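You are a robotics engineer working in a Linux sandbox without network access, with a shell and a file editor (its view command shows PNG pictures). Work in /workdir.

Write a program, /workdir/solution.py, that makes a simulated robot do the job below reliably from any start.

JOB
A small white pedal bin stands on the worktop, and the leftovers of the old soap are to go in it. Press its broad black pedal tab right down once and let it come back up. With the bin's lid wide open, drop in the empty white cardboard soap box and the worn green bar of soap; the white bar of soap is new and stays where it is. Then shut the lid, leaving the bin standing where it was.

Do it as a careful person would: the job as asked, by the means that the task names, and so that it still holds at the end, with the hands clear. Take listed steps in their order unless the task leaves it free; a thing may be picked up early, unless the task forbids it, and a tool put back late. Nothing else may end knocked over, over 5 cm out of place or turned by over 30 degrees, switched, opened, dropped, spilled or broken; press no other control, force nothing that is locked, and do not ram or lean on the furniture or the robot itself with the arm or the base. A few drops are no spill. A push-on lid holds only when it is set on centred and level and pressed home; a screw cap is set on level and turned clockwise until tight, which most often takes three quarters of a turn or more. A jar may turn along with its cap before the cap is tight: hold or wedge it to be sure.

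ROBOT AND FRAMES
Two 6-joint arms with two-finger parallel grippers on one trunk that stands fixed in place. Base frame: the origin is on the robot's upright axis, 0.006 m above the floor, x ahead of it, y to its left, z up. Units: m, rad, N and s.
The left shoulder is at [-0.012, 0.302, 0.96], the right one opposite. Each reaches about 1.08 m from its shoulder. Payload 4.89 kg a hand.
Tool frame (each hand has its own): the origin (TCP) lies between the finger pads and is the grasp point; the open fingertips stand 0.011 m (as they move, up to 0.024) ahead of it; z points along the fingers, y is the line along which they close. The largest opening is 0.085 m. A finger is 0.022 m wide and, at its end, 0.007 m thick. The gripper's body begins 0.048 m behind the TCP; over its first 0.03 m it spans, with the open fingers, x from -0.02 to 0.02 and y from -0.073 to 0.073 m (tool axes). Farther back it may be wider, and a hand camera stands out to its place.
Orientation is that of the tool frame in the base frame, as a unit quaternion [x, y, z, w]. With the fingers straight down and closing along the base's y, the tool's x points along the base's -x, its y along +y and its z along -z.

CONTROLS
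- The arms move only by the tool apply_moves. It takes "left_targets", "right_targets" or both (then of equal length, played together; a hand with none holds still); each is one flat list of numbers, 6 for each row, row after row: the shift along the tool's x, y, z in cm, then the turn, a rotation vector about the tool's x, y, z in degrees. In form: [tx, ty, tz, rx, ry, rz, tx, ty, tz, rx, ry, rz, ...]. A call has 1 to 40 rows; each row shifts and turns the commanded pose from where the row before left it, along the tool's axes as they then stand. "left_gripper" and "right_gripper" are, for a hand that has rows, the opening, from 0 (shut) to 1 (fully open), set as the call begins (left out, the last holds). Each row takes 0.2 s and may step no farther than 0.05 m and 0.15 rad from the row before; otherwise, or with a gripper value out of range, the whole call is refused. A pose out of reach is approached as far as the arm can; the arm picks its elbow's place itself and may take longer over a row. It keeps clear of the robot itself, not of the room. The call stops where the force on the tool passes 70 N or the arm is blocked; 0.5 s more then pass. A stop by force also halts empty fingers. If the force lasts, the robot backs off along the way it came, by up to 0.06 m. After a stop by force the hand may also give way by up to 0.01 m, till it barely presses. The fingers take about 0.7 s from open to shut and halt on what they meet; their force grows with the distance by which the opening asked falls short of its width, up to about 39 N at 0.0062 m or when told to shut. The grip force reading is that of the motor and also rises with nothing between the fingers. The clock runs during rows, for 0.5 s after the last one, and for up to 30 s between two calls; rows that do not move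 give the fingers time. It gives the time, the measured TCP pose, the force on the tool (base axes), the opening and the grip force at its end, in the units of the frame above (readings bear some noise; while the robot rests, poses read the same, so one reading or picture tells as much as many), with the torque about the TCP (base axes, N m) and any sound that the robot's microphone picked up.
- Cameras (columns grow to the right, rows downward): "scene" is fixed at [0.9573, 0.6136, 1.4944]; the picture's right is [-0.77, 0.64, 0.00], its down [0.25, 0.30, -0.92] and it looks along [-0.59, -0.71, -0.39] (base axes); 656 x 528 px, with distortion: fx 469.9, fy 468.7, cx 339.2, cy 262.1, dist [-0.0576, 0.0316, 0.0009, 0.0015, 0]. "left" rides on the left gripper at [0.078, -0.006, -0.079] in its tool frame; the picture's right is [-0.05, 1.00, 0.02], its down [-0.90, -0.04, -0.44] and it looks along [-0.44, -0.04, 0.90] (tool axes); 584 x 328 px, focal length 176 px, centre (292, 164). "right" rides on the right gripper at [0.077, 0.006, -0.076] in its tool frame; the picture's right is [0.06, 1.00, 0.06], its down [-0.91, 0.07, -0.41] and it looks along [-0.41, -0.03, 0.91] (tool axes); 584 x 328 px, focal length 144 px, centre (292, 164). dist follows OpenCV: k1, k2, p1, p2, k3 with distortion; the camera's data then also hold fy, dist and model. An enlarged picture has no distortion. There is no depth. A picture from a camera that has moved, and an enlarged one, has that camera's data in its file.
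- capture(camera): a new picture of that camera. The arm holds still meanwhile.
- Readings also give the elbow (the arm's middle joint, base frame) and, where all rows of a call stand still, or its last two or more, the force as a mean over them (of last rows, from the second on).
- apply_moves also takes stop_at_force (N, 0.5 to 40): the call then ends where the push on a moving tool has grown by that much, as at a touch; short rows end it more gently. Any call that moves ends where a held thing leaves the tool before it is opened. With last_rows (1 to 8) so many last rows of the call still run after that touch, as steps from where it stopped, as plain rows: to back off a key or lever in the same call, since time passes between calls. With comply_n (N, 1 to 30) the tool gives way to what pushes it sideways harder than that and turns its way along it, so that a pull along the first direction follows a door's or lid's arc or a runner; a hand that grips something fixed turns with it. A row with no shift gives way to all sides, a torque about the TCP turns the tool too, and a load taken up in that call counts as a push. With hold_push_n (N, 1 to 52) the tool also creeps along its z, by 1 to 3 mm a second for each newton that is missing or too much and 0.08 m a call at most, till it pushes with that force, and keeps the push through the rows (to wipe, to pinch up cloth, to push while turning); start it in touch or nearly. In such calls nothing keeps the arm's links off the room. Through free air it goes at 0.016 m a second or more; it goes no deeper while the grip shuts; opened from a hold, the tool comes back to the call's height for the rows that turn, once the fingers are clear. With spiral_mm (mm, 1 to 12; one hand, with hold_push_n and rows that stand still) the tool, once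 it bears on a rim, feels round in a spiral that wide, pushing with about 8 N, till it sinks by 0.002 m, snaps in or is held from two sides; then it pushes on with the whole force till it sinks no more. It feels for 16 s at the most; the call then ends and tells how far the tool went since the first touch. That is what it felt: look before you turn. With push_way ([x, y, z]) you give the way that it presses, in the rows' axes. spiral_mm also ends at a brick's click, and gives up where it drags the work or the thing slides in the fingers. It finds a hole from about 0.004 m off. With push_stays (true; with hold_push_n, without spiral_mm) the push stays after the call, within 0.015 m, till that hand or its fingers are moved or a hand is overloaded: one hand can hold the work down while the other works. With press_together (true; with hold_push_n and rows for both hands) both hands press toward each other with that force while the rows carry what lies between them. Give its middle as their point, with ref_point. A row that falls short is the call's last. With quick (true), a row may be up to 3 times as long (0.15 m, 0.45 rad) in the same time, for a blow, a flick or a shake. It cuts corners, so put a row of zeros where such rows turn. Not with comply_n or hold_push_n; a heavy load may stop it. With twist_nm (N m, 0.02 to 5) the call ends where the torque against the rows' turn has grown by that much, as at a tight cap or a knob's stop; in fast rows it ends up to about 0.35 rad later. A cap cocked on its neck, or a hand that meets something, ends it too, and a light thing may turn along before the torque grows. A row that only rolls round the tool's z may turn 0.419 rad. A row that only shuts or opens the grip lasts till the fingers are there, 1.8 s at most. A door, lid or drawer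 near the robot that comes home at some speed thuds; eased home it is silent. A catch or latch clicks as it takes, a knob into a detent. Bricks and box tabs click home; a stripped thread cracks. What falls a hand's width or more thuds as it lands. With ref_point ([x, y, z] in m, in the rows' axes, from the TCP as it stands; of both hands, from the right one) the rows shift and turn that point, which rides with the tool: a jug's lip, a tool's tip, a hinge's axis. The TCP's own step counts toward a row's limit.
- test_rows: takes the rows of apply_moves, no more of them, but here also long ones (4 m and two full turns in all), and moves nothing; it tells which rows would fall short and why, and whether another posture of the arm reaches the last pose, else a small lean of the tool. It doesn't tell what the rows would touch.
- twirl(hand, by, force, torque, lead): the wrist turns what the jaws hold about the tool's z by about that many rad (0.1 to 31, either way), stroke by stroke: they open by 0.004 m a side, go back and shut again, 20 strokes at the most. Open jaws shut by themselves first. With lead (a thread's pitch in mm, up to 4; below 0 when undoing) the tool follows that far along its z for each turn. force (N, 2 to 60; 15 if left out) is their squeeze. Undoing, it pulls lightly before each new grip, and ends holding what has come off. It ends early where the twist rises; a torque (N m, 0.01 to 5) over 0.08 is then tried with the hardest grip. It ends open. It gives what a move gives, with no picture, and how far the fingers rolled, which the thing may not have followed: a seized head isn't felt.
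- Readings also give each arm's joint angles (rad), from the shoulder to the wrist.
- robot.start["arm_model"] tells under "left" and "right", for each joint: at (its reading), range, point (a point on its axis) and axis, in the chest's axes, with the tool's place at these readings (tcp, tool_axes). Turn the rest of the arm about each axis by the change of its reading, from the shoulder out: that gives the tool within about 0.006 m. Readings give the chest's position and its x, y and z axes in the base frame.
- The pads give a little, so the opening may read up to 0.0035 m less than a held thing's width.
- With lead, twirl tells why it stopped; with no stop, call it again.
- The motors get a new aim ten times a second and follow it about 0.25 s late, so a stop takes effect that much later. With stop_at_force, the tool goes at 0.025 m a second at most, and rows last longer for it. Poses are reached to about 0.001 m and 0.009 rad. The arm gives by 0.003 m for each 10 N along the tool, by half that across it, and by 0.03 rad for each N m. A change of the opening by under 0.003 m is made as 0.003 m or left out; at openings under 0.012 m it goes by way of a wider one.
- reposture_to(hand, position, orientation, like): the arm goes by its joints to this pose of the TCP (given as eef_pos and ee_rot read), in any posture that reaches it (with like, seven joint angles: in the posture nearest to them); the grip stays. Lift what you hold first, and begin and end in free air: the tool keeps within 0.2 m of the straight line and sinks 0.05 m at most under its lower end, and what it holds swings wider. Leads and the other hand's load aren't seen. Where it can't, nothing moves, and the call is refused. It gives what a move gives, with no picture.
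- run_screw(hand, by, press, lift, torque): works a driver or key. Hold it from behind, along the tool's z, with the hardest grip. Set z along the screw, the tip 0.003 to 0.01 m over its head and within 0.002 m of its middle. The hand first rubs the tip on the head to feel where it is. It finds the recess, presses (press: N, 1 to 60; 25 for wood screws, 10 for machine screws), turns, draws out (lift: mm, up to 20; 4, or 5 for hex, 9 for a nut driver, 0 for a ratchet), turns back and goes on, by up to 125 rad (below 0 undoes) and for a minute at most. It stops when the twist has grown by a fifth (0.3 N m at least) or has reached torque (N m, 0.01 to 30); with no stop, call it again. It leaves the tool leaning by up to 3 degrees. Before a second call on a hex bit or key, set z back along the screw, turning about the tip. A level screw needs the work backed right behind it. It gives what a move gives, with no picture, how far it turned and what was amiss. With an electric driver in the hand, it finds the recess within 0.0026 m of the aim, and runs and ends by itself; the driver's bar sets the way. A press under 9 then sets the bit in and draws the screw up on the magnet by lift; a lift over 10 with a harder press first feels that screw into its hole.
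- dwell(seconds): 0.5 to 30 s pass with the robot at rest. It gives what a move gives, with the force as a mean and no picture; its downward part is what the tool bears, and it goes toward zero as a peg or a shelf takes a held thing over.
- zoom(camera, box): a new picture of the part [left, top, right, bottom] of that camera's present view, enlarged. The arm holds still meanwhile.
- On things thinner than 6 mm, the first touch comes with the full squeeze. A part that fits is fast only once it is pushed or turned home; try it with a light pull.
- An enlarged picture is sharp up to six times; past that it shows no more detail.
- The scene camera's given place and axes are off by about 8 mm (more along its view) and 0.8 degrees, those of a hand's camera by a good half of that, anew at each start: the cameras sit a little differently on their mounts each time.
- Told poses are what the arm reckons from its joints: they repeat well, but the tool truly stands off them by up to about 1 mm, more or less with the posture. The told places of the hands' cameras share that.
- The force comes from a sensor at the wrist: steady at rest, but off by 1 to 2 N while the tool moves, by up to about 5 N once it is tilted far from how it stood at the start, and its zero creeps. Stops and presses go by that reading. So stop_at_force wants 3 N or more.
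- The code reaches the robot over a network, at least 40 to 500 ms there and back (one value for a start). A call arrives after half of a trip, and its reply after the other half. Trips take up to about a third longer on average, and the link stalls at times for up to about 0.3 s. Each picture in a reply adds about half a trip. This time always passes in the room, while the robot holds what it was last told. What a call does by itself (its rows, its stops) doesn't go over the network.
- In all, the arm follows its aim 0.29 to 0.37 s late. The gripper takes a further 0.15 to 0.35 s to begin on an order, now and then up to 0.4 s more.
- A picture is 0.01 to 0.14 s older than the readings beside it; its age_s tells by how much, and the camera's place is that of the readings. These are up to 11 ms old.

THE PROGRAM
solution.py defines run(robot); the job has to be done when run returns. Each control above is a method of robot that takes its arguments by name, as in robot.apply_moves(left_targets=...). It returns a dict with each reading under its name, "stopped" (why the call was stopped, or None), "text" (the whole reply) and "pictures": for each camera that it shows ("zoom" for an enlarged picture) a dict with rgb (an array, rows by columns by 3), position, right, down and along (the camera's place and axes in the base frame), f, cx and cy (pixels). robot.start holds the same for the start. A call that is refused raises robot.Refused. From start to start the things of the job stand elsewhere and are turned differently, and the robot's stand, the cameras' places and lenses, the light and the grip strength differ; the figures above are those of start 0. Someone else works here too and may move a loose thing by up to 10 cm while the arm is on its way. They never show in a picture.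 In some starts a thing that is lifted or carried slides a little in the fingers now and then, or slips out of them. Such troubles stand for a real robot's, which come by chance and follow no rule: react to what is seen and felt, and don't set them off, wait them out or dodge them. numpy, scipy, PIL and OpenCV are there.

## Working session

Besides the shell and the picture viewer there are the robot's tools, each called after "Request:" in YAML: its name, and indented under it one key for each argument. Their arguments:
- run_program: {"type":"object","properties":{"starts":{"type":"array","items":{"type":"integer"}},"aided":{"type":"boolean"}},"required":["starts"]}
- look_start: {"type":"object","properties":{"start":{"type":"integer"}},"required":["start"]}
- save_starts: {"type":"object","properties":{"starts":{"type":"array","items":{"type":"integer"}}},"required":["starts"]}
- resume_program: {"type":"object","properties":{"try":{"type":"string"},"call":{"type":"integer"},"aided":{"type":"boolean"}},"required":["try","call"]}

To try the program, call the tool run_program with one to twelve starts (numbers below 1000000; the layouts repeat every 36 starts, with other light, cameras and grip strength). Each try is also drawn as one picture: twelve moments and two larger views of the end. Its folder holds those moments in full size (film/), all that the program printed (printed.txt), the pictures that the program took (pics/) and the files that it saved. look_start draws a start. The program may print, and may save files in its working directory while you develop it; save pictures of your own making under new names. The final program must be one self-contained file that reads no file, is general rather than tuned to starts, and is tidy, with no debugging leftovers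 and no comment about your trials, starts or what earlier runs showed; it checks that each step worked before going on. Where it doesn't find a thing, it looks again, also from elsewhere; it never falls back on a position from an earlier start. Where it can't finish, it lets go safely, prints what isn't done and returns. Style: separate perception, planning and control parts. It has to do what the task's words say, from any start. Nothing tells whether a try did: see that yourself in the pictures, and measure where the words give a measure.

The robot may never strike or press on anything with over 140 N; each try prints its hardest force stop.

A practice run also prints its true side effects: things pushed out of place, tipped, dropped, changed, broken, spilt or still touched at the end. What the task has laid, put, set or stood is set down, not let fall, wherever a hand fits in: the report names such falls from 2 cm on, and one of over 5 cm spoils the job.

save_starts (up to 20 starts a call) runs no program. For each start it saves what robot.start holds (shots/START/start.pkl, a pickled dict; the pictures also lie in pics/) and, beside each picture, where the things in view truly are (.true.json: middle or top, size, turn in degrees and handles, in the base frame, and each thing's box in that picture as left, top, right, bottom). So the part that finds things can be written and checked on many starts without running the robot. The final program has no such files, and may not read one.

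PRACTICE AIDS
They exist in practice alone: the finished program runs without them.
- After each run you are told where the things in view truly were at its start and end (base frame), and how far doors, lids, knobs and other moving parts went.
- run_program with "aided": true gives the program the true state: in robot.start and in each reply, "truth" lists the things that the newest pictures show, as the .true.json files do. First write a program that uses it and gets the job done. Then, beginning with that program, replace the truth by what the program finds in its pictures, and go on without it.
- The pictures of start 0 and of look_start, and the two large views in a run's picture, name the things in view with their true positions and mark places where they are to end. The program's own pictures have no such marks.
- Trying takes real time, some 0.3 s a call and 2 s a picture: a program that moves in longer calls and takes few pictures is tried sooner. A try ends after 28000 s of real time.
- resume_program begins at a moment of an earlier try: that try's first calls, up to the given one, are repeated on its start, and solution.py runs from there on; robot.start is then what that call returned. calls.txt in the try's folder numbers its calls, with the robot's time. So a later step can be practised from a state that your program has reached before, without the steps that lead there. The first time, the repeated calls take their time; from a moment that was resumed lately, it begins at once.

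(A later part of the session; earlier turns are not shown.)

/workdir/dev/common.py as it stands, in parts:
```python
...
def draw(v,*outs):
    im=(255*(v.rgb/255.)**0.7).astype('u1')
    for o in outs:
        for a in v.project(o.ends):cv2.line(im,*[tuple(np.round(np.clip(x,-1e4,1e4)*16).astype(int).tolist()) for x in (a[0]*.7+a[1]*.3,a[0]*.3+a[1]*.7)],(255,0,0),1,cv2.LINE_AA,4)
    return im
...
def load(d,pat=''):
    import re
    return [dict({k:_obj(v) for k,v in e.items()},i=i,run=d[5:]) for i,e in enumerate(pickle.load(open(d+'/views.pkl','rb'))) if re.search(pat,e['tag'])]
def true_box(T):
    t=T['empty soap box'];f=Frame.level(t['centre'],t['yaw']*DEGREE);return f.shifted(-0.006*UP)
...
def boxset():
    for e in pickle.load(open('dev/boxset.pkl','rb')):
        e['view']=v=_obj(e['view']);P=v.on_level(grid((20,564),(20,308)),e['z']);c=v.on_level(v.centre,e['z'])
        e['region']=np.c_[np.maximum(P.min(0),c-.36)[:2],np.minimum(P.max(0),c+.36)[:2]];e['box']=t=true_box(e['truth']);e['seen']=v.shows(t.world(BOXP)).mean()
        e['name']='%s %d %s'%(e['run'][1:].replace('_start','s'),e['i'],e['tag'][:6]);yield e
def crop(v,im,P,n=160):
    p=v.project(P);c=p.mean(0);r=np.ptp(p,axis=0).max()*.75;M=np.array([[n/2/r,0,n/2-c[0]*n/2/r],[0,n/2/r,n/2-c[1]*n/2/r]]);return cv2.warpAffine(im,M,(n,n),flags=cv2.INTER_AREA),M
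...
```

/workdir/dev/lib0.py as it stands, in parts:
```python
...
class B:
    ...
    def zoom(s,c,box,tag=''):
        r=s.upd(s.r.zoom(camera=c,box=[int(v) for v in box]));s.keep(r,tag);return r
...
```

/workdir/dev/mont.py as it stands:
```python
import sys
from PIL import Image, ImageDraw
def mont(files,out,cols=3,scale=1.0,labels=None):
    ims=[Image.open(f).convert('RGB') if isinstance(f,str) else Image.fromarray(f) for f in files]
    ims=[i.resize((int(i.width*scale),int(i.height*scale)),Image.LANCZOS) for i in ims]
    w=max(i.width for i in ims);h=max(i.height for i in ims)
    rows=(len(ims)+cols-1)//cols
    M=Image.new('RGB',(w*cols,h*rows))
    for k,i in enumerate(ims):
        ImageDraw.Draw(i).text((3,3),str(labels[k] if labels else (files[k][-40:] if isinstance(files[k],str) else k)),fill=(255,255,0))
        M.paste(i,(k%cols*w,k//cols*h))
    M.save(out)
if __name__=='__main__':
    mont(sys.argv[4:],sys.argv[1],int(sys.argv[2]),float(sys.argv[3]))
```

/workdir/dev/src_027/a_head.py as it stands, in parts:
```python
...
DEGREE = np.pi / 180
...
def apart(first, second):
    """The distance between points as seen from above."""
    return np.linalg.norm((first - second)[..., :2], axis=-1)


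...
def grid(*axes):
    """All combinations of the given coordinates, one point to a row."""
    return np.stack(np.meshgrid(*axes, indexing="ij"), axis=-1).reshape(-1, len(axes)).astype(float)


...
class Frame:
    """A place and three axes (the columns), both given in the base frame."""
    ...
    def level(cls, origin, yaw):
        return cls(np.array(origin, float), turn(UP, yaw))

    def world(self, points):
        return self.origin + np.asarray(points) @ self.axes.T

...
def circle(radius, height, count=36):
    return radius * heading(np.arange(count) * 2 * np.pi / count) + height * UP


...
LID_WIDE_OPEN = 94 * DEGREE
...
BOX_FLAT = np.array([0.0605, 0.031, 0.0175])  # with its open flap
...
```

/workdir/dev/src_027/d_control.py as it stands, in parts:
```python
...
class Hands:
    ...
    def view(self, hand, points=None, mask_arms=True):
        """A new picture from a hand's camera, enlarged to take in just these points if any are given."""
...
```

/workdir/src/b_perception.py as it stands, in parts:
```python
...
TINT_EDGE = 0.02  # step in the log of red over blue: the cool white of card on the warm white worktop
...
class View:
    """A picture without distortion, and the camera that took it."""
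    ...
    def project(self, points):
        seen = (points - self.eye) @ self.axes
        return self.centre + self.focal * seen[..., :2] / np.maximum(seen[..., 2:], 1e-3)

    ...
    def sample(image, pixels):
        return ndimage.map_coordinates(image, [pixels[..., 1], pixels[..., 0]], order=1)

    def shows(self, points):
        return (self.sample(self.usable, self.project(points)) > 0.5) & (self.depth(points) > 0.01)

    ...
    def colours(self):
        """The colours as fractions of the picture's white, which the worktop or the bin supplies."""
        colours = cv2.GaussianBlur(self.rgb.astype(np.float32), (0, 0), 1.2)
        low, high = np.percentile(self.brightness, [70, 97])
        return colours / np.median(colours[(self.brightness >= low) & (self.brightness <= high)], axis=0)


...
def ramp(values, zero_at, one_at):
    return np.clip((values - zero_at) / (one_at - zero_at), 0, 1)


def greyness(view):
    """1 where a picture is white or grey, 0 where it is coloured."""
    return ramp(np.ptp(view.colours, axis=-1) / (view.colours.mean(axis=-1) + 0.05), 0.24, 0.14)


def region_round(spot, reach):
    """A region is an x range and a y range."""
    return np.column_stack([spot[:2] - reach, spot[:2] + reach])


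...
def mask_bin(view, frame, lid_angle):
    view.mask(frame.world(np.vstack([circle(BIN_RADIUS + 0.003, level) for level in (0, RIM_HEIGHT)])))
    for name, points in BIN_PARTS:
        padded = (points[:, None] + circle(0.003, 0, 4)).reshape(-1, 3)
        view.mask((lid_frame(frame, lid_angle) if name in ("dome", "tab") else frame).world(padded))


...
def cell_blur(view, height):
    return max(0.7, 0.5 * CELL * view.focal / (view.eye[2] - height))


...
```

Request:
run_program:
  starts: [66,56,1017,2018,3024,40013,500017,777790,32,33,34,35]

```text
start 66: the program ran to its end; ended at 270 s after 94 calls; force stops 0; side effects: none; picture: runs/029_start66/film.png
truly, at the start (base frame, m): pedal middle [0.762, -0.034, 0.888], turned to -0.0 degrees (shut 0.0, open 6.0); pedal bin lid middle [0.692, 0.062, 1.092], turned to -0.0 degrees (shut 0.0, open 94.0); empty soap box middle [0.478, 0.191, 0.873], turned 15.0 degrees; pedal bin middle [0.692, 0.063, 0.962], turned 36.0 degrees; bar of soap middle [0.539, -0.374, 0.86], turned 116.0 degrees
truly, at the end (base frame, m): pedal middle [0.762, -0.034, 0.888], turned to -0.0 degrees (shut 0.0, open 6.0); pedal bin lid middle [0.692, 0.062, 1.092], turned to -0.0 degrees (shut 0.0, open 94.0); empty soap box middle [0.702, 0.035, 0.897], turned 19.0 degrees; pedal bin middle [0.692, 0.063, 0.962], turned 36.0 degrees; bar of soap middle [0.657, 0.095, 0.884], turned 99.0 degrees
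truly, parts that move: pedal turns from 0 (shut) to 6 (open) degrees: -0 at the start, -0 to 6.5 on the way, -0 at the end; pedal bin lid turns from 0 (shut) to 94 (open) degrees: -0 at the start, -0 to 94 on the way, -0 at the end; soap pump slides from 0 (shut) to 13 (open) mm: -0 at the start, -0 to -0 on the way, -0 at the end; left wash counter cupboard door turns from 0 (shut) to 94 (open) degrees: 0 at the start, 0 to 0 on the way, 0 at the end; top left wash counter drawer slides from 0 (shut) to 605 (open) mm: 0 at the start, 0 to 0 on the way, 0 at the end; top right wash counter drawer slides from 0 (shut) to 605 (open) mm: 0 at the start, 0 to 0 on the way, 0 at the end; second right wash counter drawer slides from 0 (shut) to 605 (open) mm: -0 at the start, -0 to -0 on the way, -0 at the end; right wash counter cupboard door turns from 0 (shut) to 94 (open) degrees: 0 at the start, 0 to 0 on the way, 0 at the end
Trying again, as the lid can't be made out.
The soap box and the green soap are in the bin, and its lid is shut.

start 56: the program ran to its end; ended at 252 s after 89 calls; force stops 0; side effects: none; picture: runs/029_start56/film.png
truly, at the start (base frame, m): pedal middle [0.41, 0.088, 0.883], turned to -0.0 degrees (shut 0.0, open 6.0); pedal bin lid middle [0.523, 0.053, 1.087], turned to -0.0 degrees (shut 0.0, open 94.0); empty soap box middle [0.495, 0.228, 0.867], turned 45.0 degrees; pedal bin middle [0.524, 0.053, 0.956], turned -107.0 degrees; bar of soap middle [0.39, -0.157, 0.855], turned 60.0 degrees
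truly, at the end (base frame, m): pedal middle [0.41, 0.088, 0.883], turned to -0.0 degrees (shut 0.0, open 6.0); pedal bin lid middle [0.523, 0.053, 1.087], turned to -0.0 degrees (shut 0.0, open 94.0); empty soap box middle [0.523, 0.037, 0.891], turned 43.0 degrees; pedal bin middle [0.524, 0.053, 0.956], turned -107.0 degrees; bar of soap middle [0.489, 0.022, 0.913], turned 101.0 degrees
truly, parts that move: pedal turns from 0 (shut) to 6 (open) degrees: -0 at the start, -0 to 6.5 on the way, -0 at the end; pedal bin lid turns from 0 (shut) to 94 (open) degrees: -0 at the start, -0 to 94 on the way, -0 at the end; left wash counter cupboard door turns from 0 (shut) to 94 (open) degrees: 0 at the start, 0 to 0 on the way, 0 at the end; top left wash counter drawer slides from 0 (shut) to 605 (open) mm: 0 at the start, 0 to 0 on the way, 0 at the end; right wash counter cupboard door turns from 0 (shut) to 94 (open) degrees: 0 at the start, 0 to 0 on the way, 0 at the end
The soap box and the green soap are in the bin, and its lid is shut.

start 1017: the program ran to its end; ended at 245 s after 89 calls; force stops 0; side effects: none; picture: runs/029_start1017/film.png
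truly, at the start (base frame, m): pedal middle [0.692, 0.143, 0.876], turned to -0.0 degrees (shut 0.0, open 6.0); pedal bin lid middle [0.659, 0.029, 1.08], turned to -0.0 degrees (shut 0.0, open 94.0); empty soap box middle [0.517, 0.351, 0.861], turned 43.0 degrees; pedal bin middle [0.659, 0.027, 0.95], turned 164.0 degrees; bar of soap middle [0.603, -0.375, 0.848], turned 53.0 degrees
truly, at the end (base frame, m): pedal middle [0.692, 0.143, 0.876], turned to -0.0 degrees (shut 0.0, open 6.0); pedal bin lid middle [0.659, 0.029, 1.08], turned to -0.0 degrees (shut 0.0, open 94.0); empty soap box middle [0.676, 0.034, 0.885], turned 23.0 degrees; pedal bin middle [0.659, 0.027, 0.95], turned 164.0 degrees; bar of soap middle [0.661, 0.022, 0.906], turned 73.0 degrees
truly, parts that move: pedal turns from 0 (shut) to 6 (open) degrees: -0 at the start, -0 to 6.5 on the way, -0 at the end; pedal bin lid turns from 0 (shut) to 94 (open) degrees: -0 at the start, -0 to 94 on the way, -0 at the end; right wall cabinet door turns from 0 (shut) to 108 (open) degrees: 0 at the start, 0 to 0 on the way, 0 at the end; top left wash counter drawer slides from 0 (shut) to 605 (open) mm: 0 at the start, 0 to 0 on the way, 0 at the end; second left wash counter drawer slides from 0 (shut) to 605 (open) mm: 0 at the start, 0 to 0 on the way, 0 at the end; left wash counter cupboard door turns from 0 (shut) to 94 (open) degrees: 0 at the start, 0 to 0 on the way, 0 at the end; top right wash counter drawer slides from 0 (shut) to 605 (open) mm: 0 at the start, 0 to 0 on the way, 0 at the end; second right wash counter drawer slides from 0 (shut) to 605 (open) mm: -0 at the start, -0 to -0 on the way, -0 at the end
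The soap box and the green soap are in the bin, and its lid is shut.

start 2018: the program ran to its end; ended at 241 s after 88 calls; force stops 0; side effects: none; picture: runs/029_start2018/film.png
truly, at the start (base frame, m): pedal middle [0.506, -0.055, 0.871], turned to -0.0 degrees (shut 0.0, open 6.0); pedal bin lid middle [0.581, 0.037, 1.075], turned to -0.0 degrees (shut 0.0, open 94.0); empty soap box middle [0.515, 0.264, 0.855], turned -141.0 degrees; pedal bin middle [0.582, 0.038, 0.944], turned -39.0 degrees; bar of soap middle [0.593, -0.447, 0.843], turned -14.0 degrees
truly, at the end (base frame, m): pedal middle [0.506, -0.055, 0.871], turned to -0.0 degrees (shut 0.0, open 6.0); pedal bin lid middle [0.581, 0.037, 1.075], turned to -0.0 degrees (shut 0.0, open 94.0); empty soap box middle [0.592, 0.065, 0.895], turned -108.0 degrees; pedal bin middle [0.582, 0.038, 0.944], turned -39.0 degrees; bar of soap middle [0.553, 0.004, 0.867], turned -14.0 degrees
truly, parts that move: pedal turns from 0 (shut) to 6 (open) degrees: -0 at the start, -0 to 6.5 on the way, -0 at the end; pedal bin lid turns from 0 (shut) to 94 (open) degrees: -0 at the start, -0 to 94 on the way, -0 at the end; right wash counter cupboard door turns from 0 (shut) to 94 (open) degrees: 0 at the start, 0 to 0 on the way, 0 at the end; top left wash counter drawer slides from 0 (shut) to 605 (open) mm: 0 at the start, 0 to 0 on the way, 0 at the end; left wash counter cupboard door turns from 0 (shut) to 94 (open) degrees: 0 at the start, 0 to 0 on the way, 0 at the end; second left wash counter drawer slides from 0 (shut) to 605 (open) mm: 0 at the start, 0 to 0 on the way, 0 at the end; top right wash counter drawer slides from 0 (shut) to 605 (open) mm: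 0 at the start, 0 to 0 on the way, 0 at the end; second right wash counter drawer slides from 0 (shut) to 605 (open) mm: -0 at the start, -0 to -0 on the way, -0 at the end
The soap box and the green soap are in the bin, and its lid is shut.

start 3024: the program ran to its end; ended at 223 s after 86 calls; force stops 0; side effects: none; picture: runs/029_start3024/film.png
truly, at the start (base frame, m): pedal middle [0.592, -0.039, 0.887], turned to -0.0 degrees (shut 0.0, open 6.0); pedal bin lid middle [0.495, -0.107, 1.091], turned to -0.0 degrees (shut 0.0, open 94.0); empty soap box middle [0.535, 0.19, 0.871], turned -95.0 degrees; pedal bin middle [0.494, -0.108, 0.96], turned 125.0 degrees; bar of soap middle [0.575, -0.415, 0.859], turned 65.0 degrees
truly, at the end (base frame, m): pedal middle [0.592, -0.039, 0.887], turned to -0.0 degrees (shut 0.0, open 6.0); pedal bin lid middle [0.495, -0.107, 1.091], turned to -0.0 degrees (shut 0.0, open 94.0); empty soap box middle [0.501, -0.12, 0.895], turned -92.0 degrees; pedal bin middle [0.494, -0.108, 0.96], turned 125.0 degrees; bar of soap middle [0.496, -0.113, 0.916], turned 77.0 degrees
truly, parts that move: pedal turns from 0 (shut) to 6 (open) degrees: -0 at the start, -0 to 6.5 on the way, -0 at the end; pedal bin lid turns from 0 (shut) to 94 (open) degrees: -0 at the start, -0 to 91.4 on the way, -0 at the end; left wash counter cupboard door turns from 0 (shut) to 94 (open) degrees: 0 at the start, 0 to 0 on the way, 0 at the end; top left wash counter drawer slides from 0 (shut) to 605 (open) mm: 0 at the start, 0 to 0 on the way, 0 at the end; top right wash counter drawer slides from 0 (shut) to 605 (open) mm: 0 at the start, 0 to 0 on the way, 0 at the end; second right wash counter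 drawer slides from 0 (shut) to 605 (open) mm: -0 at the start, -0 to -0 on the way, -0 at the end; third right wash counter drawer slides from 0 (shut) to 605 (open) mm: 0 at the start, 0 to 0 on the way, 0 at the end
The soap box and the green soap are in the bin, and its lid is shut.

start 40013: the program ran to its end; ended at 248 s after 89 calls; force stops 0; side effects: none; picture: runs/029_start40013/film.png
truly, at the start (base frame, m): pedal middle [0.465, -0.014, 0.883], turned to -0.0 degrees (shut 0.0, open 6.0); pedal bin lid middle [0.57, 0.042, 1.087], turned to -0.0 degrees (shut 0.0, open 94.0); empty soap box middle [0.523, 0.365, 0.868], turned 129.0 degrees; pedal bin middle [0.571, 0.042, 0.957], turned -62.0 degrees; bar of soap middle [0.474, -0.22, 0.855], turned -21.0 degrees
truly, at the end (base frame, m): pedal middle [0.465, -0.014, 0.883], turned to -0.0 degrees (shut 0.0, open 6.0); pedal bin lid middle [0.57, 0.042, 1.087], turned to -0.0 degrees (shut 0.0, open 94.0); empty soap box middle [0.583, 0.068, 0.892], turned 156.0 degrees; pedal bin middle [0.571, 0.042, 0.957], turned -62.0 degrees; bar of soap middle [0.555, -0.001, 0.879], turned 0.0 degrees
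truly, parts that move: pedal turns from 0 (shut) to 6 (open) degrees: -0 at the start, -0 to 6.5 on the way, -0 at the end; pedal bin lid turns from 0 (shut) to 94 (open) degrees: -0 at the start, -0 to 94 on the way, -0 at the end; right wash counter cupboard door turns from 0 (shut) to 94 (open) degrees: 0 at the start, 0 to 0 on the way, 0 at the end; top left wash counter drawer slides from 0 (shut) to 605 (open) mm: 0 at the start, 0 to 0 on the way, 0 at the end; second left wash counter drawer slides from 0 (shut) to 605 (open) mm: 0 at the start, 0 to 0 on the way, 0 at the end; left wash counter cupboard door turns from 0 (shut) to 94 (open) degrees: 0 at the start, 0 to 0 on the way, 0 at the end; top right wash counter drawer slides from 0 (shut) to 605 (open) mm: 0 at the start, 0 to 0 on the way, 0 at the end
The soap box and the green soap are in the bin, and its lid is shut.

start 500017: the program ran to its end; ended at 302 s after 104 calls; force stops 0; side effects: none; picture: runs/029_start500017/film.png
truly, at the start (base frame, m): pedal middle [0.784, 0.001, 0.882], turned to -0.0 degrees (shut 0.0, open 6.0); pedal bin lid middle [0.673, 0.045, 1.086], turned to -0.0 degrees (shut 0.0, open 94.0); empty soap box middle [0.467, 0.133, 0.866], turned 90.0 degrees; pedal bin middle [0.672, 0.046, 0.955], turned 68.0 degrees; bar of soap middle [0.421, -0.126, 0.854], turned 36.0 degrees
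truly, at the end (base frame, m): pedal middle [0.784, 0.001, 0.882], turned to -0.0 degrees (shut 0.0, open 6.0); pedal bin lid middle [0.673, 0.045, 1.086], turned to -0.0 degrees (shut 0.0, open 94.0); empty soap box middle [0.676, 0.044, 0.89], turned 98.0 degrees; pedal bin middle [0.672, 0.046, 0.955], turned 68.0 degrees; bar of soap middle [0.675, 0.047, 0.912], turned 59.0 degrees; right wall cabinet door middle [0.949, -0.217, 1.662], turned to 0.0 degrees (shut 0.0, open 108.0)
truly, parts that move: pedal turns from 0 (shut) to 6 (open) degrees: -0 at the start, -0 to 6.5 on the way, -0 at the end; pedal bin lid turns from 0 (shut) to 94 (open) degrees: -0 at the start, -0 to 92.3 on the way, -0 at the end; soap pump slides from 0 (shut) to 13 (open) mm: -0 at the start, -0 to -0 on the way, -0 at the end; left wash counter cupboard door turns from 0 (shut) to 94 (open) degrees: 0 at the start, 0 to 0 on the way, 0 at the end; top left wash counter drawer slides from 0 (shut) to 605 (open) mm: 0 at the start, 0 to 0 on the way, 0 at the end; right wall cabinet door turns from 0 (shut) to 108 (open) degrees: 0 at the start, 0 to 0 on the way, 0 at the end; conditioner bottle flip lid turns from 0 (shut) to 150 (open) degrees: -0 at the start, -0 to -0 on the way, -0 at the end; spray bottle trigger turns from 0 (shut) to 20 (open) degrees: -0 at the start, -0 to -0 on the way, -0 at the end
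Trying again, as the green soap didn't land in the bin.
The soap box and the green soap are in the bin, and its lid is shut.

start 777790: the program ran to its end; ended at 239 s after 91 calls; force stops 0; side effects: none; picture: runs/029_start777790/film.png
truly, at the start (base frame, m): pedal middle [0.383, 0.031, 0.887], turned to -0.0 degrees (shut 0.0, open 6.0); pedal bin lid middle [0.502, 0.021, 1.091], turned to -0.0 degrees (shut 0.0, open 94.0); empty soap box middle [0.598, 0.319, 0.872], turned -107.0 degrees; pedal bin middle [0.503, 0.021, 0.961], turned -95.0 degrees; bar of soap middle [0.504, -0.365, 0.859], turned -30.0 degrees
truly, at the end (base frame, m): pedal middle [0.383, 0.031, 0.887], turned to -0.0 degrees (shut 0.0, open 6.0); pedal bin lid middle [0.502, 0.021, 1.091], turned to -0.0 degrees (shut 0.0, open 94.0); empty soap box middle [0.514, 0.035, 0.896], turned -103.0 degrees; pedal bin middle [0.503, 0.021, 0.961], turned -95.0 degrees; bar of soap middle [0.531, 0.067, 0.917], turned -32.0 degrees; fan switch middle [0.146, 0.747, 1.302], turned to -7.0 degrees (shut -7.0, open 7.0)
truly, parts that move: pedal turns from 0 (shut) to 6 (open) degrees: -0 at the start, -0 to 6.5 on the way, -0 at the end; pedal bin lid turns from 0 (shut) to 94 (open) degrees: -0 at the start, -0 to 94 on the way, -0 at the end; left wash counter cupboard door turns from 0 (shut) to 94 (open) degrees: 0 at the start, 0 to 0 on the way, 0 at the end; top left wash counter drawer slides from 0 (shut) to 605 (open) mm: 0 at the start, 0 to 0 on the way, 0 at the end; second left wash counter drawer slides from 0 (shut) to 605 (open) mm: 0 at the start, 0 to 0 on the way, 0 at the end; top right wash counter drawer slides from 0 (shut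) to 605 (open) mm: 0 at the start, 0 to 0 on the way, 0 at the end; second right wash counter drawer slides from 0 (shut) to 605 (open) mm: -0 at the start, -0 to -0 on the way, -0 at the end; right wash counter cupboard door turns from 0 (shut) to 94 (open) degrees: 0 at the start, 0 to 0 on the way, 0 at the end
The soap box and the green soap are in the bin, and its lid is shut.

start 32: the program ran to its end; ended at 238 s after 89 calls; force stops 0; side effects: none; picture: runs/029_start32/film.png
truly, at the start (base frame, m): pedal middle [0.373, 0.03, 0.872], turned to -0.0 degrees (shut 0.0, open 6.0); pedal bin lid middle [0.426, -0.076, 1.076], turned to -0.0 degrees (shut 0.0, open 94.0); empty soap box middle [0.459, 0.369, 0.857], turned 131.0 degrees; pedal bin middle [0.427, -0.077, 0.946], turned -153.0 degrees; bar of soap middle [0.552, -0.442, 0.844], turned 2.0 degrees
truly, at the end (base frame, m): pedal middle [0.373, 0.03, 0.872], turned to -0.0 degrees (shut 0.0, open 6.0); pedal bin lid middle [0.426, -0.076, 1.076], turned to -0.0 degrees (shut 0.0, open 94.0); empty soap box middle [0.457, -0.073, 0.881], turned 97.0 degrees; pedal bin middle [0.427, -0.077, 0.946], turned -153.0 degrees; bar of soap middle [0.386, -0.067, 0.868], turned 48.0 degrees
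truly, parts that move: pedal turns from 0 (shut) to 6 (open) degrees: -0 at the start, -0 to 6.5 on the way, -0 at the end; pedal bin lid turns from 0 (shut) to 94 (open) degrees: -0 at the start, -0 to 94 on the way, -0 at the end; left wash counter cupboard door turns from 0 (shut) to 94 (open) degrees: 0 at the start, 0 to 0 on the way, 0 at the end; top left wash counter drawer slides from 0 (shut) to 605 (open) mm: 0 at the start, 0 to 0 on the way, 0 at the end; second left wash counter drawer slides from 0 (shut) to 605 (open) mm: 0 at the start, 0 to 0 on the way, 0 at the end; soap pump slides from 0 (shut) to 13 (open) mm: -0 at the start, -0 to -0 on the way, -0 at the end; top right wash counter drawer slides from 0 (shut) to 605 (open) mm: 0 at the start, 0 to 0 on the way, 0 at the end; second right wash counter drawer slides from 0 (shut) to 605 (open) mm: -0 at the start, -0 to -0 on the way, -0 at the end
The soap box and the green soap are in the bin, and its lid is shut.

start 33: the program ran to its end; ended at 242 s after 95 calls; force stops 0; side effects: none; picture: runs/029_start33/film.png
truly, at the start (base frame, m): pedal middle [0.627, 0.161, 0.87], turned to -0.0 degrees (shut 0.0, open 6.0); pedal bin lid middle [0.636, 0.043, 1.074], turned to -0.0 degrees (shut 0.0, open 94.0); empty soap box middle [0.511, 0.27, 0.855], turned 163.0 degrees; pedal bin middle [0.636, 0.042, 0.944], turned -176.0 degrees; bar of soap middle [0.418, -0.219, 0.842], turned 38.0 degrees
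truly, at the end (base frame, m): pedal middle [0.627, 0.161, 0.87], turned to -0.0 degrees (shut 0.0, open 6.0); pedal bin lid middle [0.636, 0.043, 1.074], turned to -0.0 degrees (shut 0.0, open 94.0); empty soap box middle [0.629, 0.045, 0.879], turned 161.0 degrees; pedal bin middle [0.636, 0.042, 0.944], turned -176.0 degrees; bar of soap middle [0.647, 0.06, 0.9], turned 41.0 degrees
truly, parts that move: pedal turns from 0 (shut) to 6 (open) degrees: -0 at the start, -0 to 6.5 on the way, -0 at the end; pedal bin lid turns from 0 (shut) to 94 (open) degrees: -0 at the start, -0 to 92.2 on the way, -0 at the end; top left wash counter drawer slides from 0 (shut) to 605 (open) mm: 0 at the start, 0 to 0 on the way, 0 at the end; left wash counter cupboard door turns from 0 (shut) to 94 (open) degrees: 0 at the start, 0 to 0 on the way, 0 at the end; right wall cabinet door turns from 0 (shut) to 108 (open) degrees: 0 at the start, 0 to 0 on the way, 0 at the end; second left wash counter drawer slides from 0 (shut) to 605 (open) mm: 0 at the start, 0 to 0 on the way, 0 at the end; right wash counter cupboard door turns from 0 (shut) to 94 (open) degrees: 0 at the start, 0 to 0 on the way, 0 at the end
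The soap box and the green soap are in the bin, and its lid is shut.

start 34: the program ran to its end; ended at 237 s after 94 calls; force stops 0; side effects: none; picture: runs/029_start34/film.png
truly, at the start (base frame, m): pedal middle [0.678, -0.166, 0.879], turned to -0.0 degrees (shut 0.0, open 6.0); pedal bin lid middle [0.699, -0.049, 1.083], turned to -0.0 degrees (shut 0.0, open 94.0); empty soap box middle [0.466, 0.113, 0.864], turned 123.0 degrees; pedal bin middle [0.699, -0.048, 0.953], turned -10.0 degrees; bar of soap middle [0.537, -0.505, 0.851], turned 126.0 degrees
truly, at the end (base frame, m): pedal middle [0.678, -0.166, 0.879], turned to -0.0 degrees (shut 0.0, open 6.0); pedal bin lid middle [0.699, -0.049, 1.083], turned to -0.0 degrees (shut 0.0, open 94.0); empty soap box middle [0.716, -0.021, 0.888], turned 147.0 degrees; pedal bin middle [0.699, -0.048, 0.953], turned -10.0 degrees; bar of soap middle [0.709, -0.099, 0.875], turned 175.0 degrees; right wall cabinet door middle [0.96, -0.283, 1.66], turned to 0.0 degrees (shut 0.0, open 108.0)
truly, parts that move: pedal turns from 0 (shut) to 6 (open) degrees: -0 at the start, -0 to 6.5 on the way, -0 at the end; pedal bin lid turns from 0 (shut) to 94 (open) degrees: -0 at the start, -0 to 91.7 on the way, -0 at the end; left wash counter cupboard door turns from 0 (shut) to 94 (open) degrees: 0 at the start, 0 to 0 on the way, 0 at the end; top right wash counter drawer slides from 0 (shut) to 605 (open) mm: 0 at the start, 0 to 0 on the way, 0 at the end; second right wash counter drawer slides from 0 (shut) to 605 (open) mm: -0 at the start, -0 to -0 on the way, -0 at the end; third right wash counter drawer slides from 0 (shut) to 605 (open) mm: 0 at the start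, 0 to 0 on the way, 0 at the end; right wall cabinet door turns from 0 (shut) to 108 (open) degrees: 0 at the start, 0 to 0 on the way, 0 at the end
The soap box and the green soap are in the bin, and its lid is shut.

start 35: the program ran to its end; ended at 322 s after 115 calls; force stops 0; side effects: none; picture: runs/029_start35/film.png
truly, at the start (base frame, m): pedal middle [0.445, -0.032, 0.876], turned to -0.0 degrees (shut 0.0, open 6.0); pedal bin lid middle [0.521, -0.123, 1.08], turned to -0.0 degrees (shut 0.0, open 94.0); empty soap box middle [0.529, 0.159, 0.861], turned 3.0 degrees; pedal bin middle [0.522, -0.124, 0.95], turned -140.0 degrees; bar of soap middle [0.464, -0.564, 0.848], turned 88.0 degrees
truly, at the end (base frame, m): pedal middle [0.445, -0.032, 0.876], turned to -0.0 degrees (shut 0.0, open 6.0); pedal bin lid middle [0.596, -0.213, 1.162], turned to 94.0 degrees (shut 0.0, open 94.0); empty soap box middle [0.529, 0.159, 0.861], turned 3.0 degrees; pedal bin middle [0.522, -0.124, 0.95], turned -140.0 degrees; bar of soap middle [0.464, -0.564, 0.848], turned 88.0 degrees; toothbrush middle [0.735, 0.373, 0.846], turned -178.0 degrees; toothbrush middle [0.743, 0.289, 0.846], turned -150.0 degrees; lid middle [0.855, 0.229, 0.886], turned 138.0 degrees; bar of soap middle [0.746, 0.201, 0.851], turned -113.0 degrees; face cloth middle [0.82, 0.564, 0.84], its own corners [[0.927, 0.447, 0.843], [0.938, 0.664, 0.84], [0.719, 0.676, 0.841], [0.708, 0.459, 0.84]], 100% lying open; body butter jar middle [0.855, 0.229, 0.862], turned 138.0 degrees
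truly, parts that move: pedal turns from 0 (shut) to 6 (open) degrees: -0 at the start, -0 to 6.5 on the way, -0 at the end; pedal bin lid turns from 0 (shut) to 94 (open) degrees: -0 at the start, -0 to 94 on the way, 94 at the end; left wash counter cupboard door turns from 0 (shut) to 94 (open) degrees: 0 at the start, 0 to 0 on the way, 0 at the end; conditioner bottle flip lid turns from 0 (shut) to 150 (open) degrees: -0 at the start, -0 to -0 on the way, -0 at the end
Stopping, as the soap box is nowhere to be seen. Not done: drop the soap box in, drop the green soap in, shut the lid.
```

```bash
cd /workdir; cp solution.py dev/final_029.py; cp -r src dev/src_029; ls runs/029_start35/pics | grep -c png; ls runs/029_start35/pics | tail -4; python3 - <<'E'
import sys,glob;sys.path.insert(0,'dev')
from mont import mont
from PIL import Image;import numpy as np
F=sorted(glob.glob('runs/029_start35/pics/*zoom.png'));F=[F[6]]+F[12:23]
mont([np.array(Image.open(f).convert('RGB')) for f in F],'dev/m2.png',3,0.7,[f[-12:-9] for f in F])
E
```

```text
43
143_zoom.json
143_zoom.png
146_zoom.json
146_zoom.png
```

View /workdir/dev/m2.png

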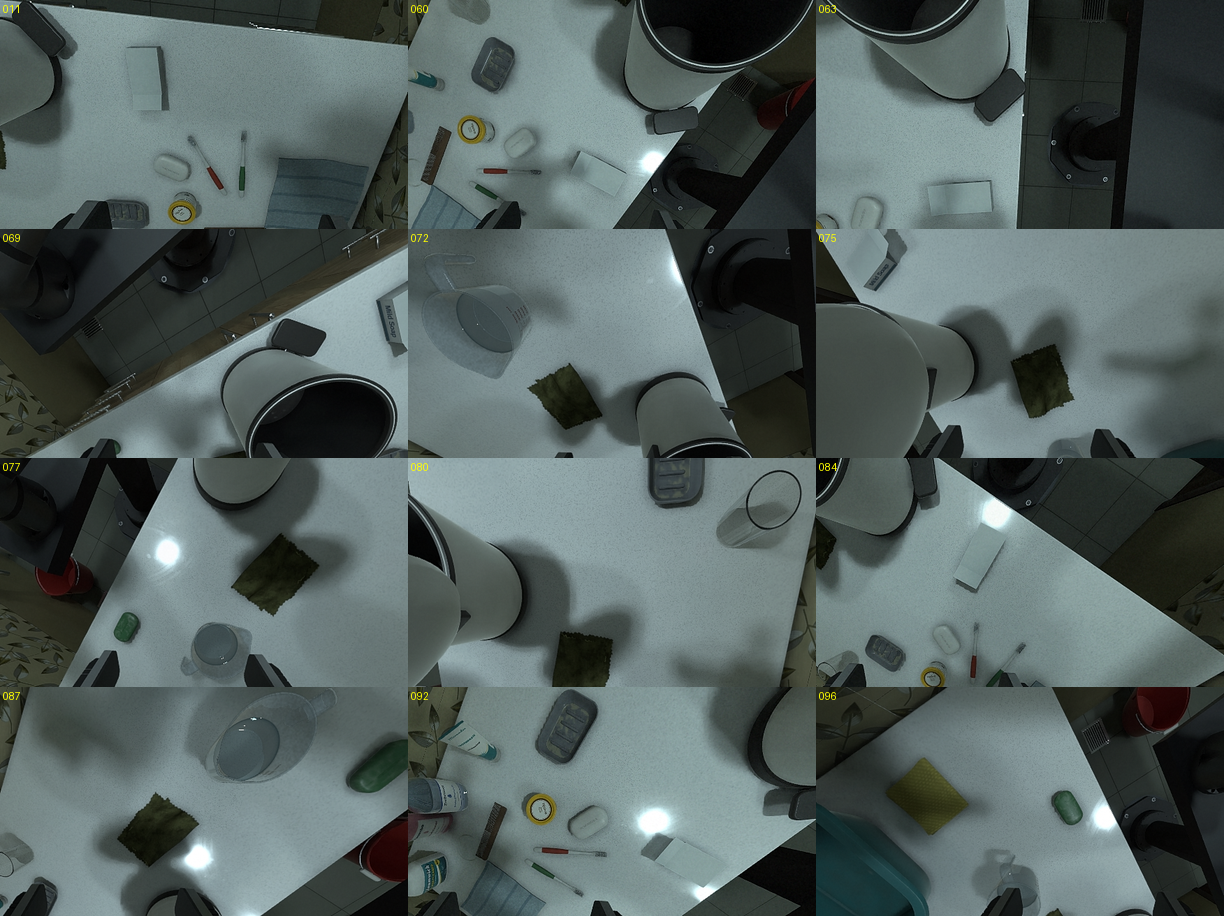

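```bash
cd /workdir; ls shots | tr '\n' ' '; cat runs/029_start35/pics/060_zoom.json | tr -d '\n ' | cut -c1-400; echo; cat > dev/t26.py <<'E'
# tint of the box top against the worktop round it
from common import *
import json;from PIL import Image
def pic(f):
    d=json.load(open(f[:-3]+'json'));d['rgb']=np.array(Image.open(f).convert('RGB'));return View(d)
def tints(v,f):
    top=f.world(grid(np.linspace(-.03,.03,12),np.linspace(-.015,.015,7),[.0175]));ring=f.world(np.vstack([circle(r,-.0175,40) for r in(.085,.095,.105)]))
    if not v.shows(top).all():return None
    L=np.log(cv2.GaussianBlur(v.rgb.astype('f4'),(0,0),1)+8);g=lambda P,im:np.median(v.sample(im,v.project(P[v.shows(P)])))
    return [g(top,im)-g(ring,im) for im in (L[...,0]-L[...,2],L[...,1]-(L[...,0]+L[...,2])/2,L.mean(-1))]
if __name__=='__main__':
    b=Frame.level([.529,.159,.855],3*DEGREE)
    for n in ('011','060','063','084','092'):print(n,np.round(tints(pic('runs/029_start35/pics/%s_zoom.png'%n),b),3))
    R={}
    for d in sorted(glob.glob('runs/*/views.pkl')):
        s=int(d.split('start')[1].split('/')[0])
        if s in R:continue
        E=load(d[:-10],'note_loose')
        if E and 'empty soap box' in E[0]['truth']:R[s]=tints(E[0]['view'],true_box(E[0]['truth']))
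    print(' '.join('%d:%.0f/%.0f'%(s,r[0]*1e3,r[1]*1e3) for s,r in sorted(((s,r) for s,r in R.items() if r),key=lambda x:(x[0]%36,x[0]))))
E
OMP_NUM_THREADS=1 python3 dev/t26.py
```

```text
0 1 10 11 12 13 14 15 16 17 18 19 2 3 4 5 6 7 8 9 {"position":[0.5349,0.0962,1.2843],"right":[-0.8556,-0.5053,-0.1128],"down":[-0.515,0.8529,0.0851],"along":[0.0531,0.1309,-0.99],"f":244.5,"cx":263.1,"cy":237.0,"age_s":0.05}

011 [-0.019  0.014 -0.046]
060 [-0.01   0.014 -0.039]
063 [-0.017  0.011 -0.083]
084 [-0.015  0.014 -0.055]
092 [-0.008  0.013 -0.055]
36:-51/-2 37:-47/-2 73:-49/-3 38:-64/-14 74:-60/-1 39:-48/-9 75:-38/-12 40:-28/6 76:-38/8 41:-53/-5 77:-53/-3 42:-66/-2 78:-62/-16 43:-51/-7 79:-47/1 44:-64/-15 80:-58/-3 9:-59/-6 45:-46/-6 46:-46/-12 82:-60/-8 47:-51/11 48:-49/-9 49:-37/-3 85:-48/-15 50:-45/3 86:-43/-1 15:-43/9 51:-44/-1 17:-45/-4 53:-42/6 18:-56/2 54:-71/-7 19:-75/-6 55:-49/-4 20:-76/-28 30:-51/-3
```

```bash
cd /workdir; cat > dev/t27.py <<'E'
from t26 import *
b=Frame.level([.529,.159,.855],3*DEGREE);ims=[];V=[(pic('runs/029_start35/pics/%s_zoom.png'%n),b) for n in ('011','060','084','092')]
for d in ('021_start76','026_start75'):
    e=load('runs/'+d,'note_loose')[0];V.append((e['view'],true_box(e['truth'])))
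rows=[]
for v,b in V:
    r,g,bl=np.moveaxis(np.log(v.colours+.05),-1,0);G=lambda a,s:cv2.GaussianBlur(a.astype('f4'),(0,0),s);s=cell_blur(v,b.origin[2])
    tex=np.log(cv2.medianBlur(G(np.abs(v.brightness-cv2.medianBlur(v.brightness,5)),1),5)+1e-3)
    def show(a,k):
        c=crop(v,a.astype('f4'),b.origin+circle(.08,0),190)[0];return np.dstack([np.clip(128+(c-np.median(c))*k,0,255).astype('u1')]*3)
    rows.append([show(v.brightness,400),show(G(r-bl,2*s),3000),show(G(g-(r+bl)/2,2*s),3000),show(G(tex,s),200)])
mont([r[k] for k in range(4) for r in rows],'dev/m1.png',6,1,['']*24)
E
OMP_NUM_THREADS=1 python3 dev/t27.py
```

```text
(no output)
```

View /workdir/dev/m1.png

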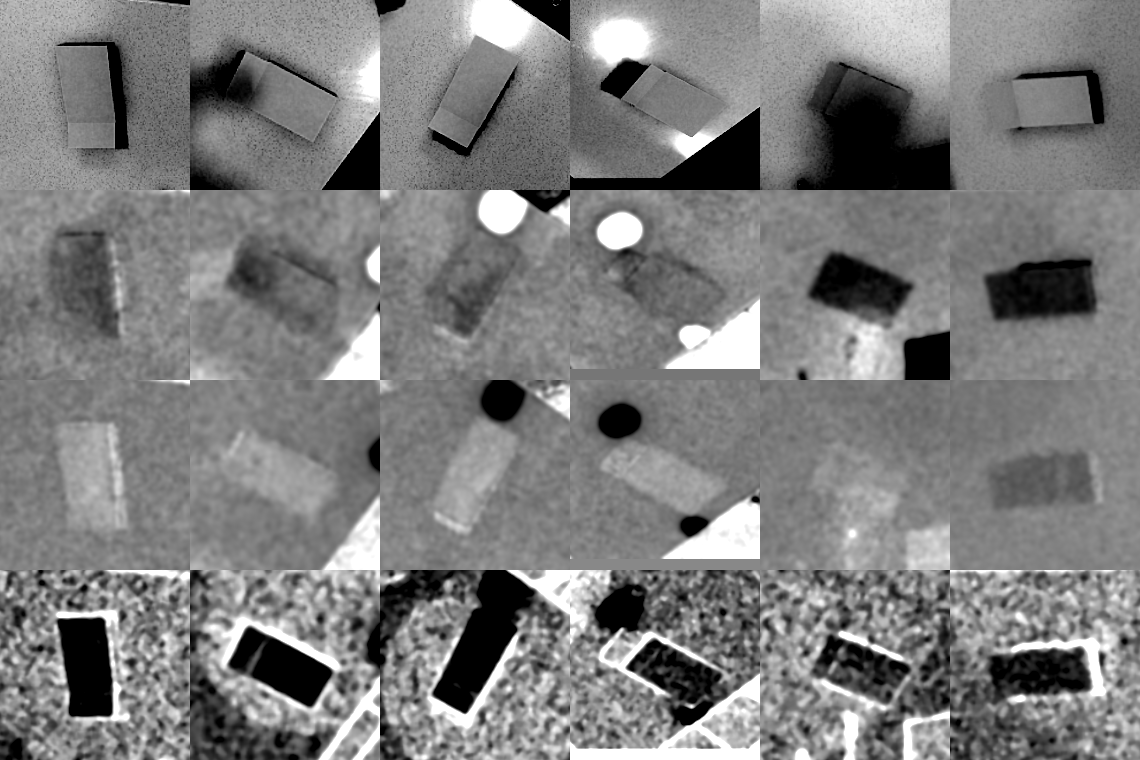

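```bash
cd /workdir; cat > dev/t28.py <<'E'
from t26 import *
def cues(view,region,height):
    red, _, blue = np.moveaxis(np.log(view.colours + 0.05), -1, 0)
    tint, lightness, grey = (red - blue) / TINT_EDGE, view.colours.mean(axis=-1), greyness(view)
    blur = cell_blur(view, height)
    fine, coarse = (cv2.GaussianBlur(view.brightness, (0, 0), scale * blur) for scale in (1.5, 3))
    plain = grey * ramp(lightness, 0.25, 0.7) * ramp(np.abs(fine - coarse), 0.016, 0.008)
    rough=np.log(cv2.GaussianBlur(np.abs(view.brightness-cv2.medianBlur(view.brightness,5)),(0,0),1)+1e-3)
    f=functools.partial(find_block,view,region,height)
    return [f(BOX_FLAT,rectangle_scores,tint,plain),f(BOX_FLAT-[.003,.003,0],rectangle_scores,rough/.4,plain),f(BOX_FLAT-[.002,.002,0],rectangle_scores,tint+rough/.6,plain)]
out=[]
def do(v,reg,z,t,name,seen):out.append((name,seen,[(float(s.score),apart(s.frame.origin,t.origin)*1e3,err(s.frame,t,180)[3],crop(v,draw(v),s.frame.origin+circle(.07,0),140)[0]) for s in cues(v,reg,z)]))
k,n=int(sys.argv[1]),int(sys.argv[2])
for i,e in enumerate(boxset()):
    if i%n==k and e['truth']['empty soap box']['tilt']<20 and i%6<2 and e['box'].origin[2]<e['z']+.03:do(e['view'],e['region'],e['z'],e['box'],e['name'],e['seen'])
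b=Frame.level([.529,.159,.855],3*DEGREE)
for i,f in enumerate(sorted(glob.glob('runs/029_start35/pics/*zoom.png'))):
    if i%n==k and (i==6 or i>11):
        v=pic(f);mask_bin(v,Frame.level([.522,-.124,.8375],-230*DEGREE),0 if i==6 else LID_WIDE_OPEN)
        if v.shows(b.world(BOXP)).all():do(v,region_round(b.origin,.2),.8375,b,'S35 '+f[-12:-9],1)
pickle.dump(out,open('/tmp/t28_%d.pkl'%k,'wb'))
E
cat > dev/t29.py <<'E'
import pickle,numpy as np,sys;sys.path.insert(0,'dev');from mont import mont
R=sorted(pickle.load(open('/tmp/t28_0.pkl','rb'))+pickle.load(open('/tmp/t28_1.pkl','rb')),key=lambda r:r[0]);print(len(R));ims=[];L=[]
for c in range(3):
    for nm,S in(('rest',[r for r in R if r[0][0]!='S']),('s35',[r for r in R if r[0][0]=='S'])):
        T=[r[2][c][0]*(r[2][c][1]<25) for r in S if r[1]==1];E=[r[2][c][1] for r in S if r[1]==1 and r[2][c][1]<25]
        print(c,nm,len(T),'true pct',np.percentile(T,[5,10,25,50,90]).round(2),'>.55: %.2f'%np.mean(np.array(T)>.55),'err',np.percentile(E,[50,95]).round(0))
    F=sorted([(r[2][c][0],r[0],r[2][c][3]) for r in R if r[2][c][1]>30],key=lambda x:-x[0])[:7];print('  false',[round(f[0],2) for f in F]);ims+=[f[2] for f in F];L+=['%.2f'%f[0] for f in F]
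mont(ims,'dev/m1.png',7,1,L)
E
export OMP_NUM_THREADS=1; time (python3 dev/t28.py 0 2 & python3 dev/t28.py 1 2; wait); python3 dev/t29.py
```

```text
98
0 rest 66 true pct [0.   0.   0.77 0.84 0.94] >.55: 0.88 err [3. 8.]
0 s35 9 true pct [0.   0.   0.   0.25 0.33] >.55: 0.00 err [ 7. 12.]
  false [0.44, 0.42, 0.42, 0.42, 0.41, 0.4, 0.4]
1 rest 66 true pct [0.   0.   0.64 0.77 0.98] >.55: 0.83 err [3. 8.]
1 s35 9 true pct [0.76 0.78 0.87 0.91 0.96] >.55: 1.00 err [6. 7.]
  false [0.54, 0.53, 0.53, 0.53, 0.52, 0.51, 0.49]
2 rest 66 true pct [0.   0.   0.82 0.9  0.99] >.55: 0.88 err [3. 7.]
2 s35 9 true pct [0.79 0.8  0.82 0.88 0.95] >.55: 1.00 err [5. 7.]
  false [0.51, 0.48, 0.48, 0.47, 0.47, 0.47, 0.47]
real	3m11.463s
user	5m57.772s
sys	0m13.775s
```

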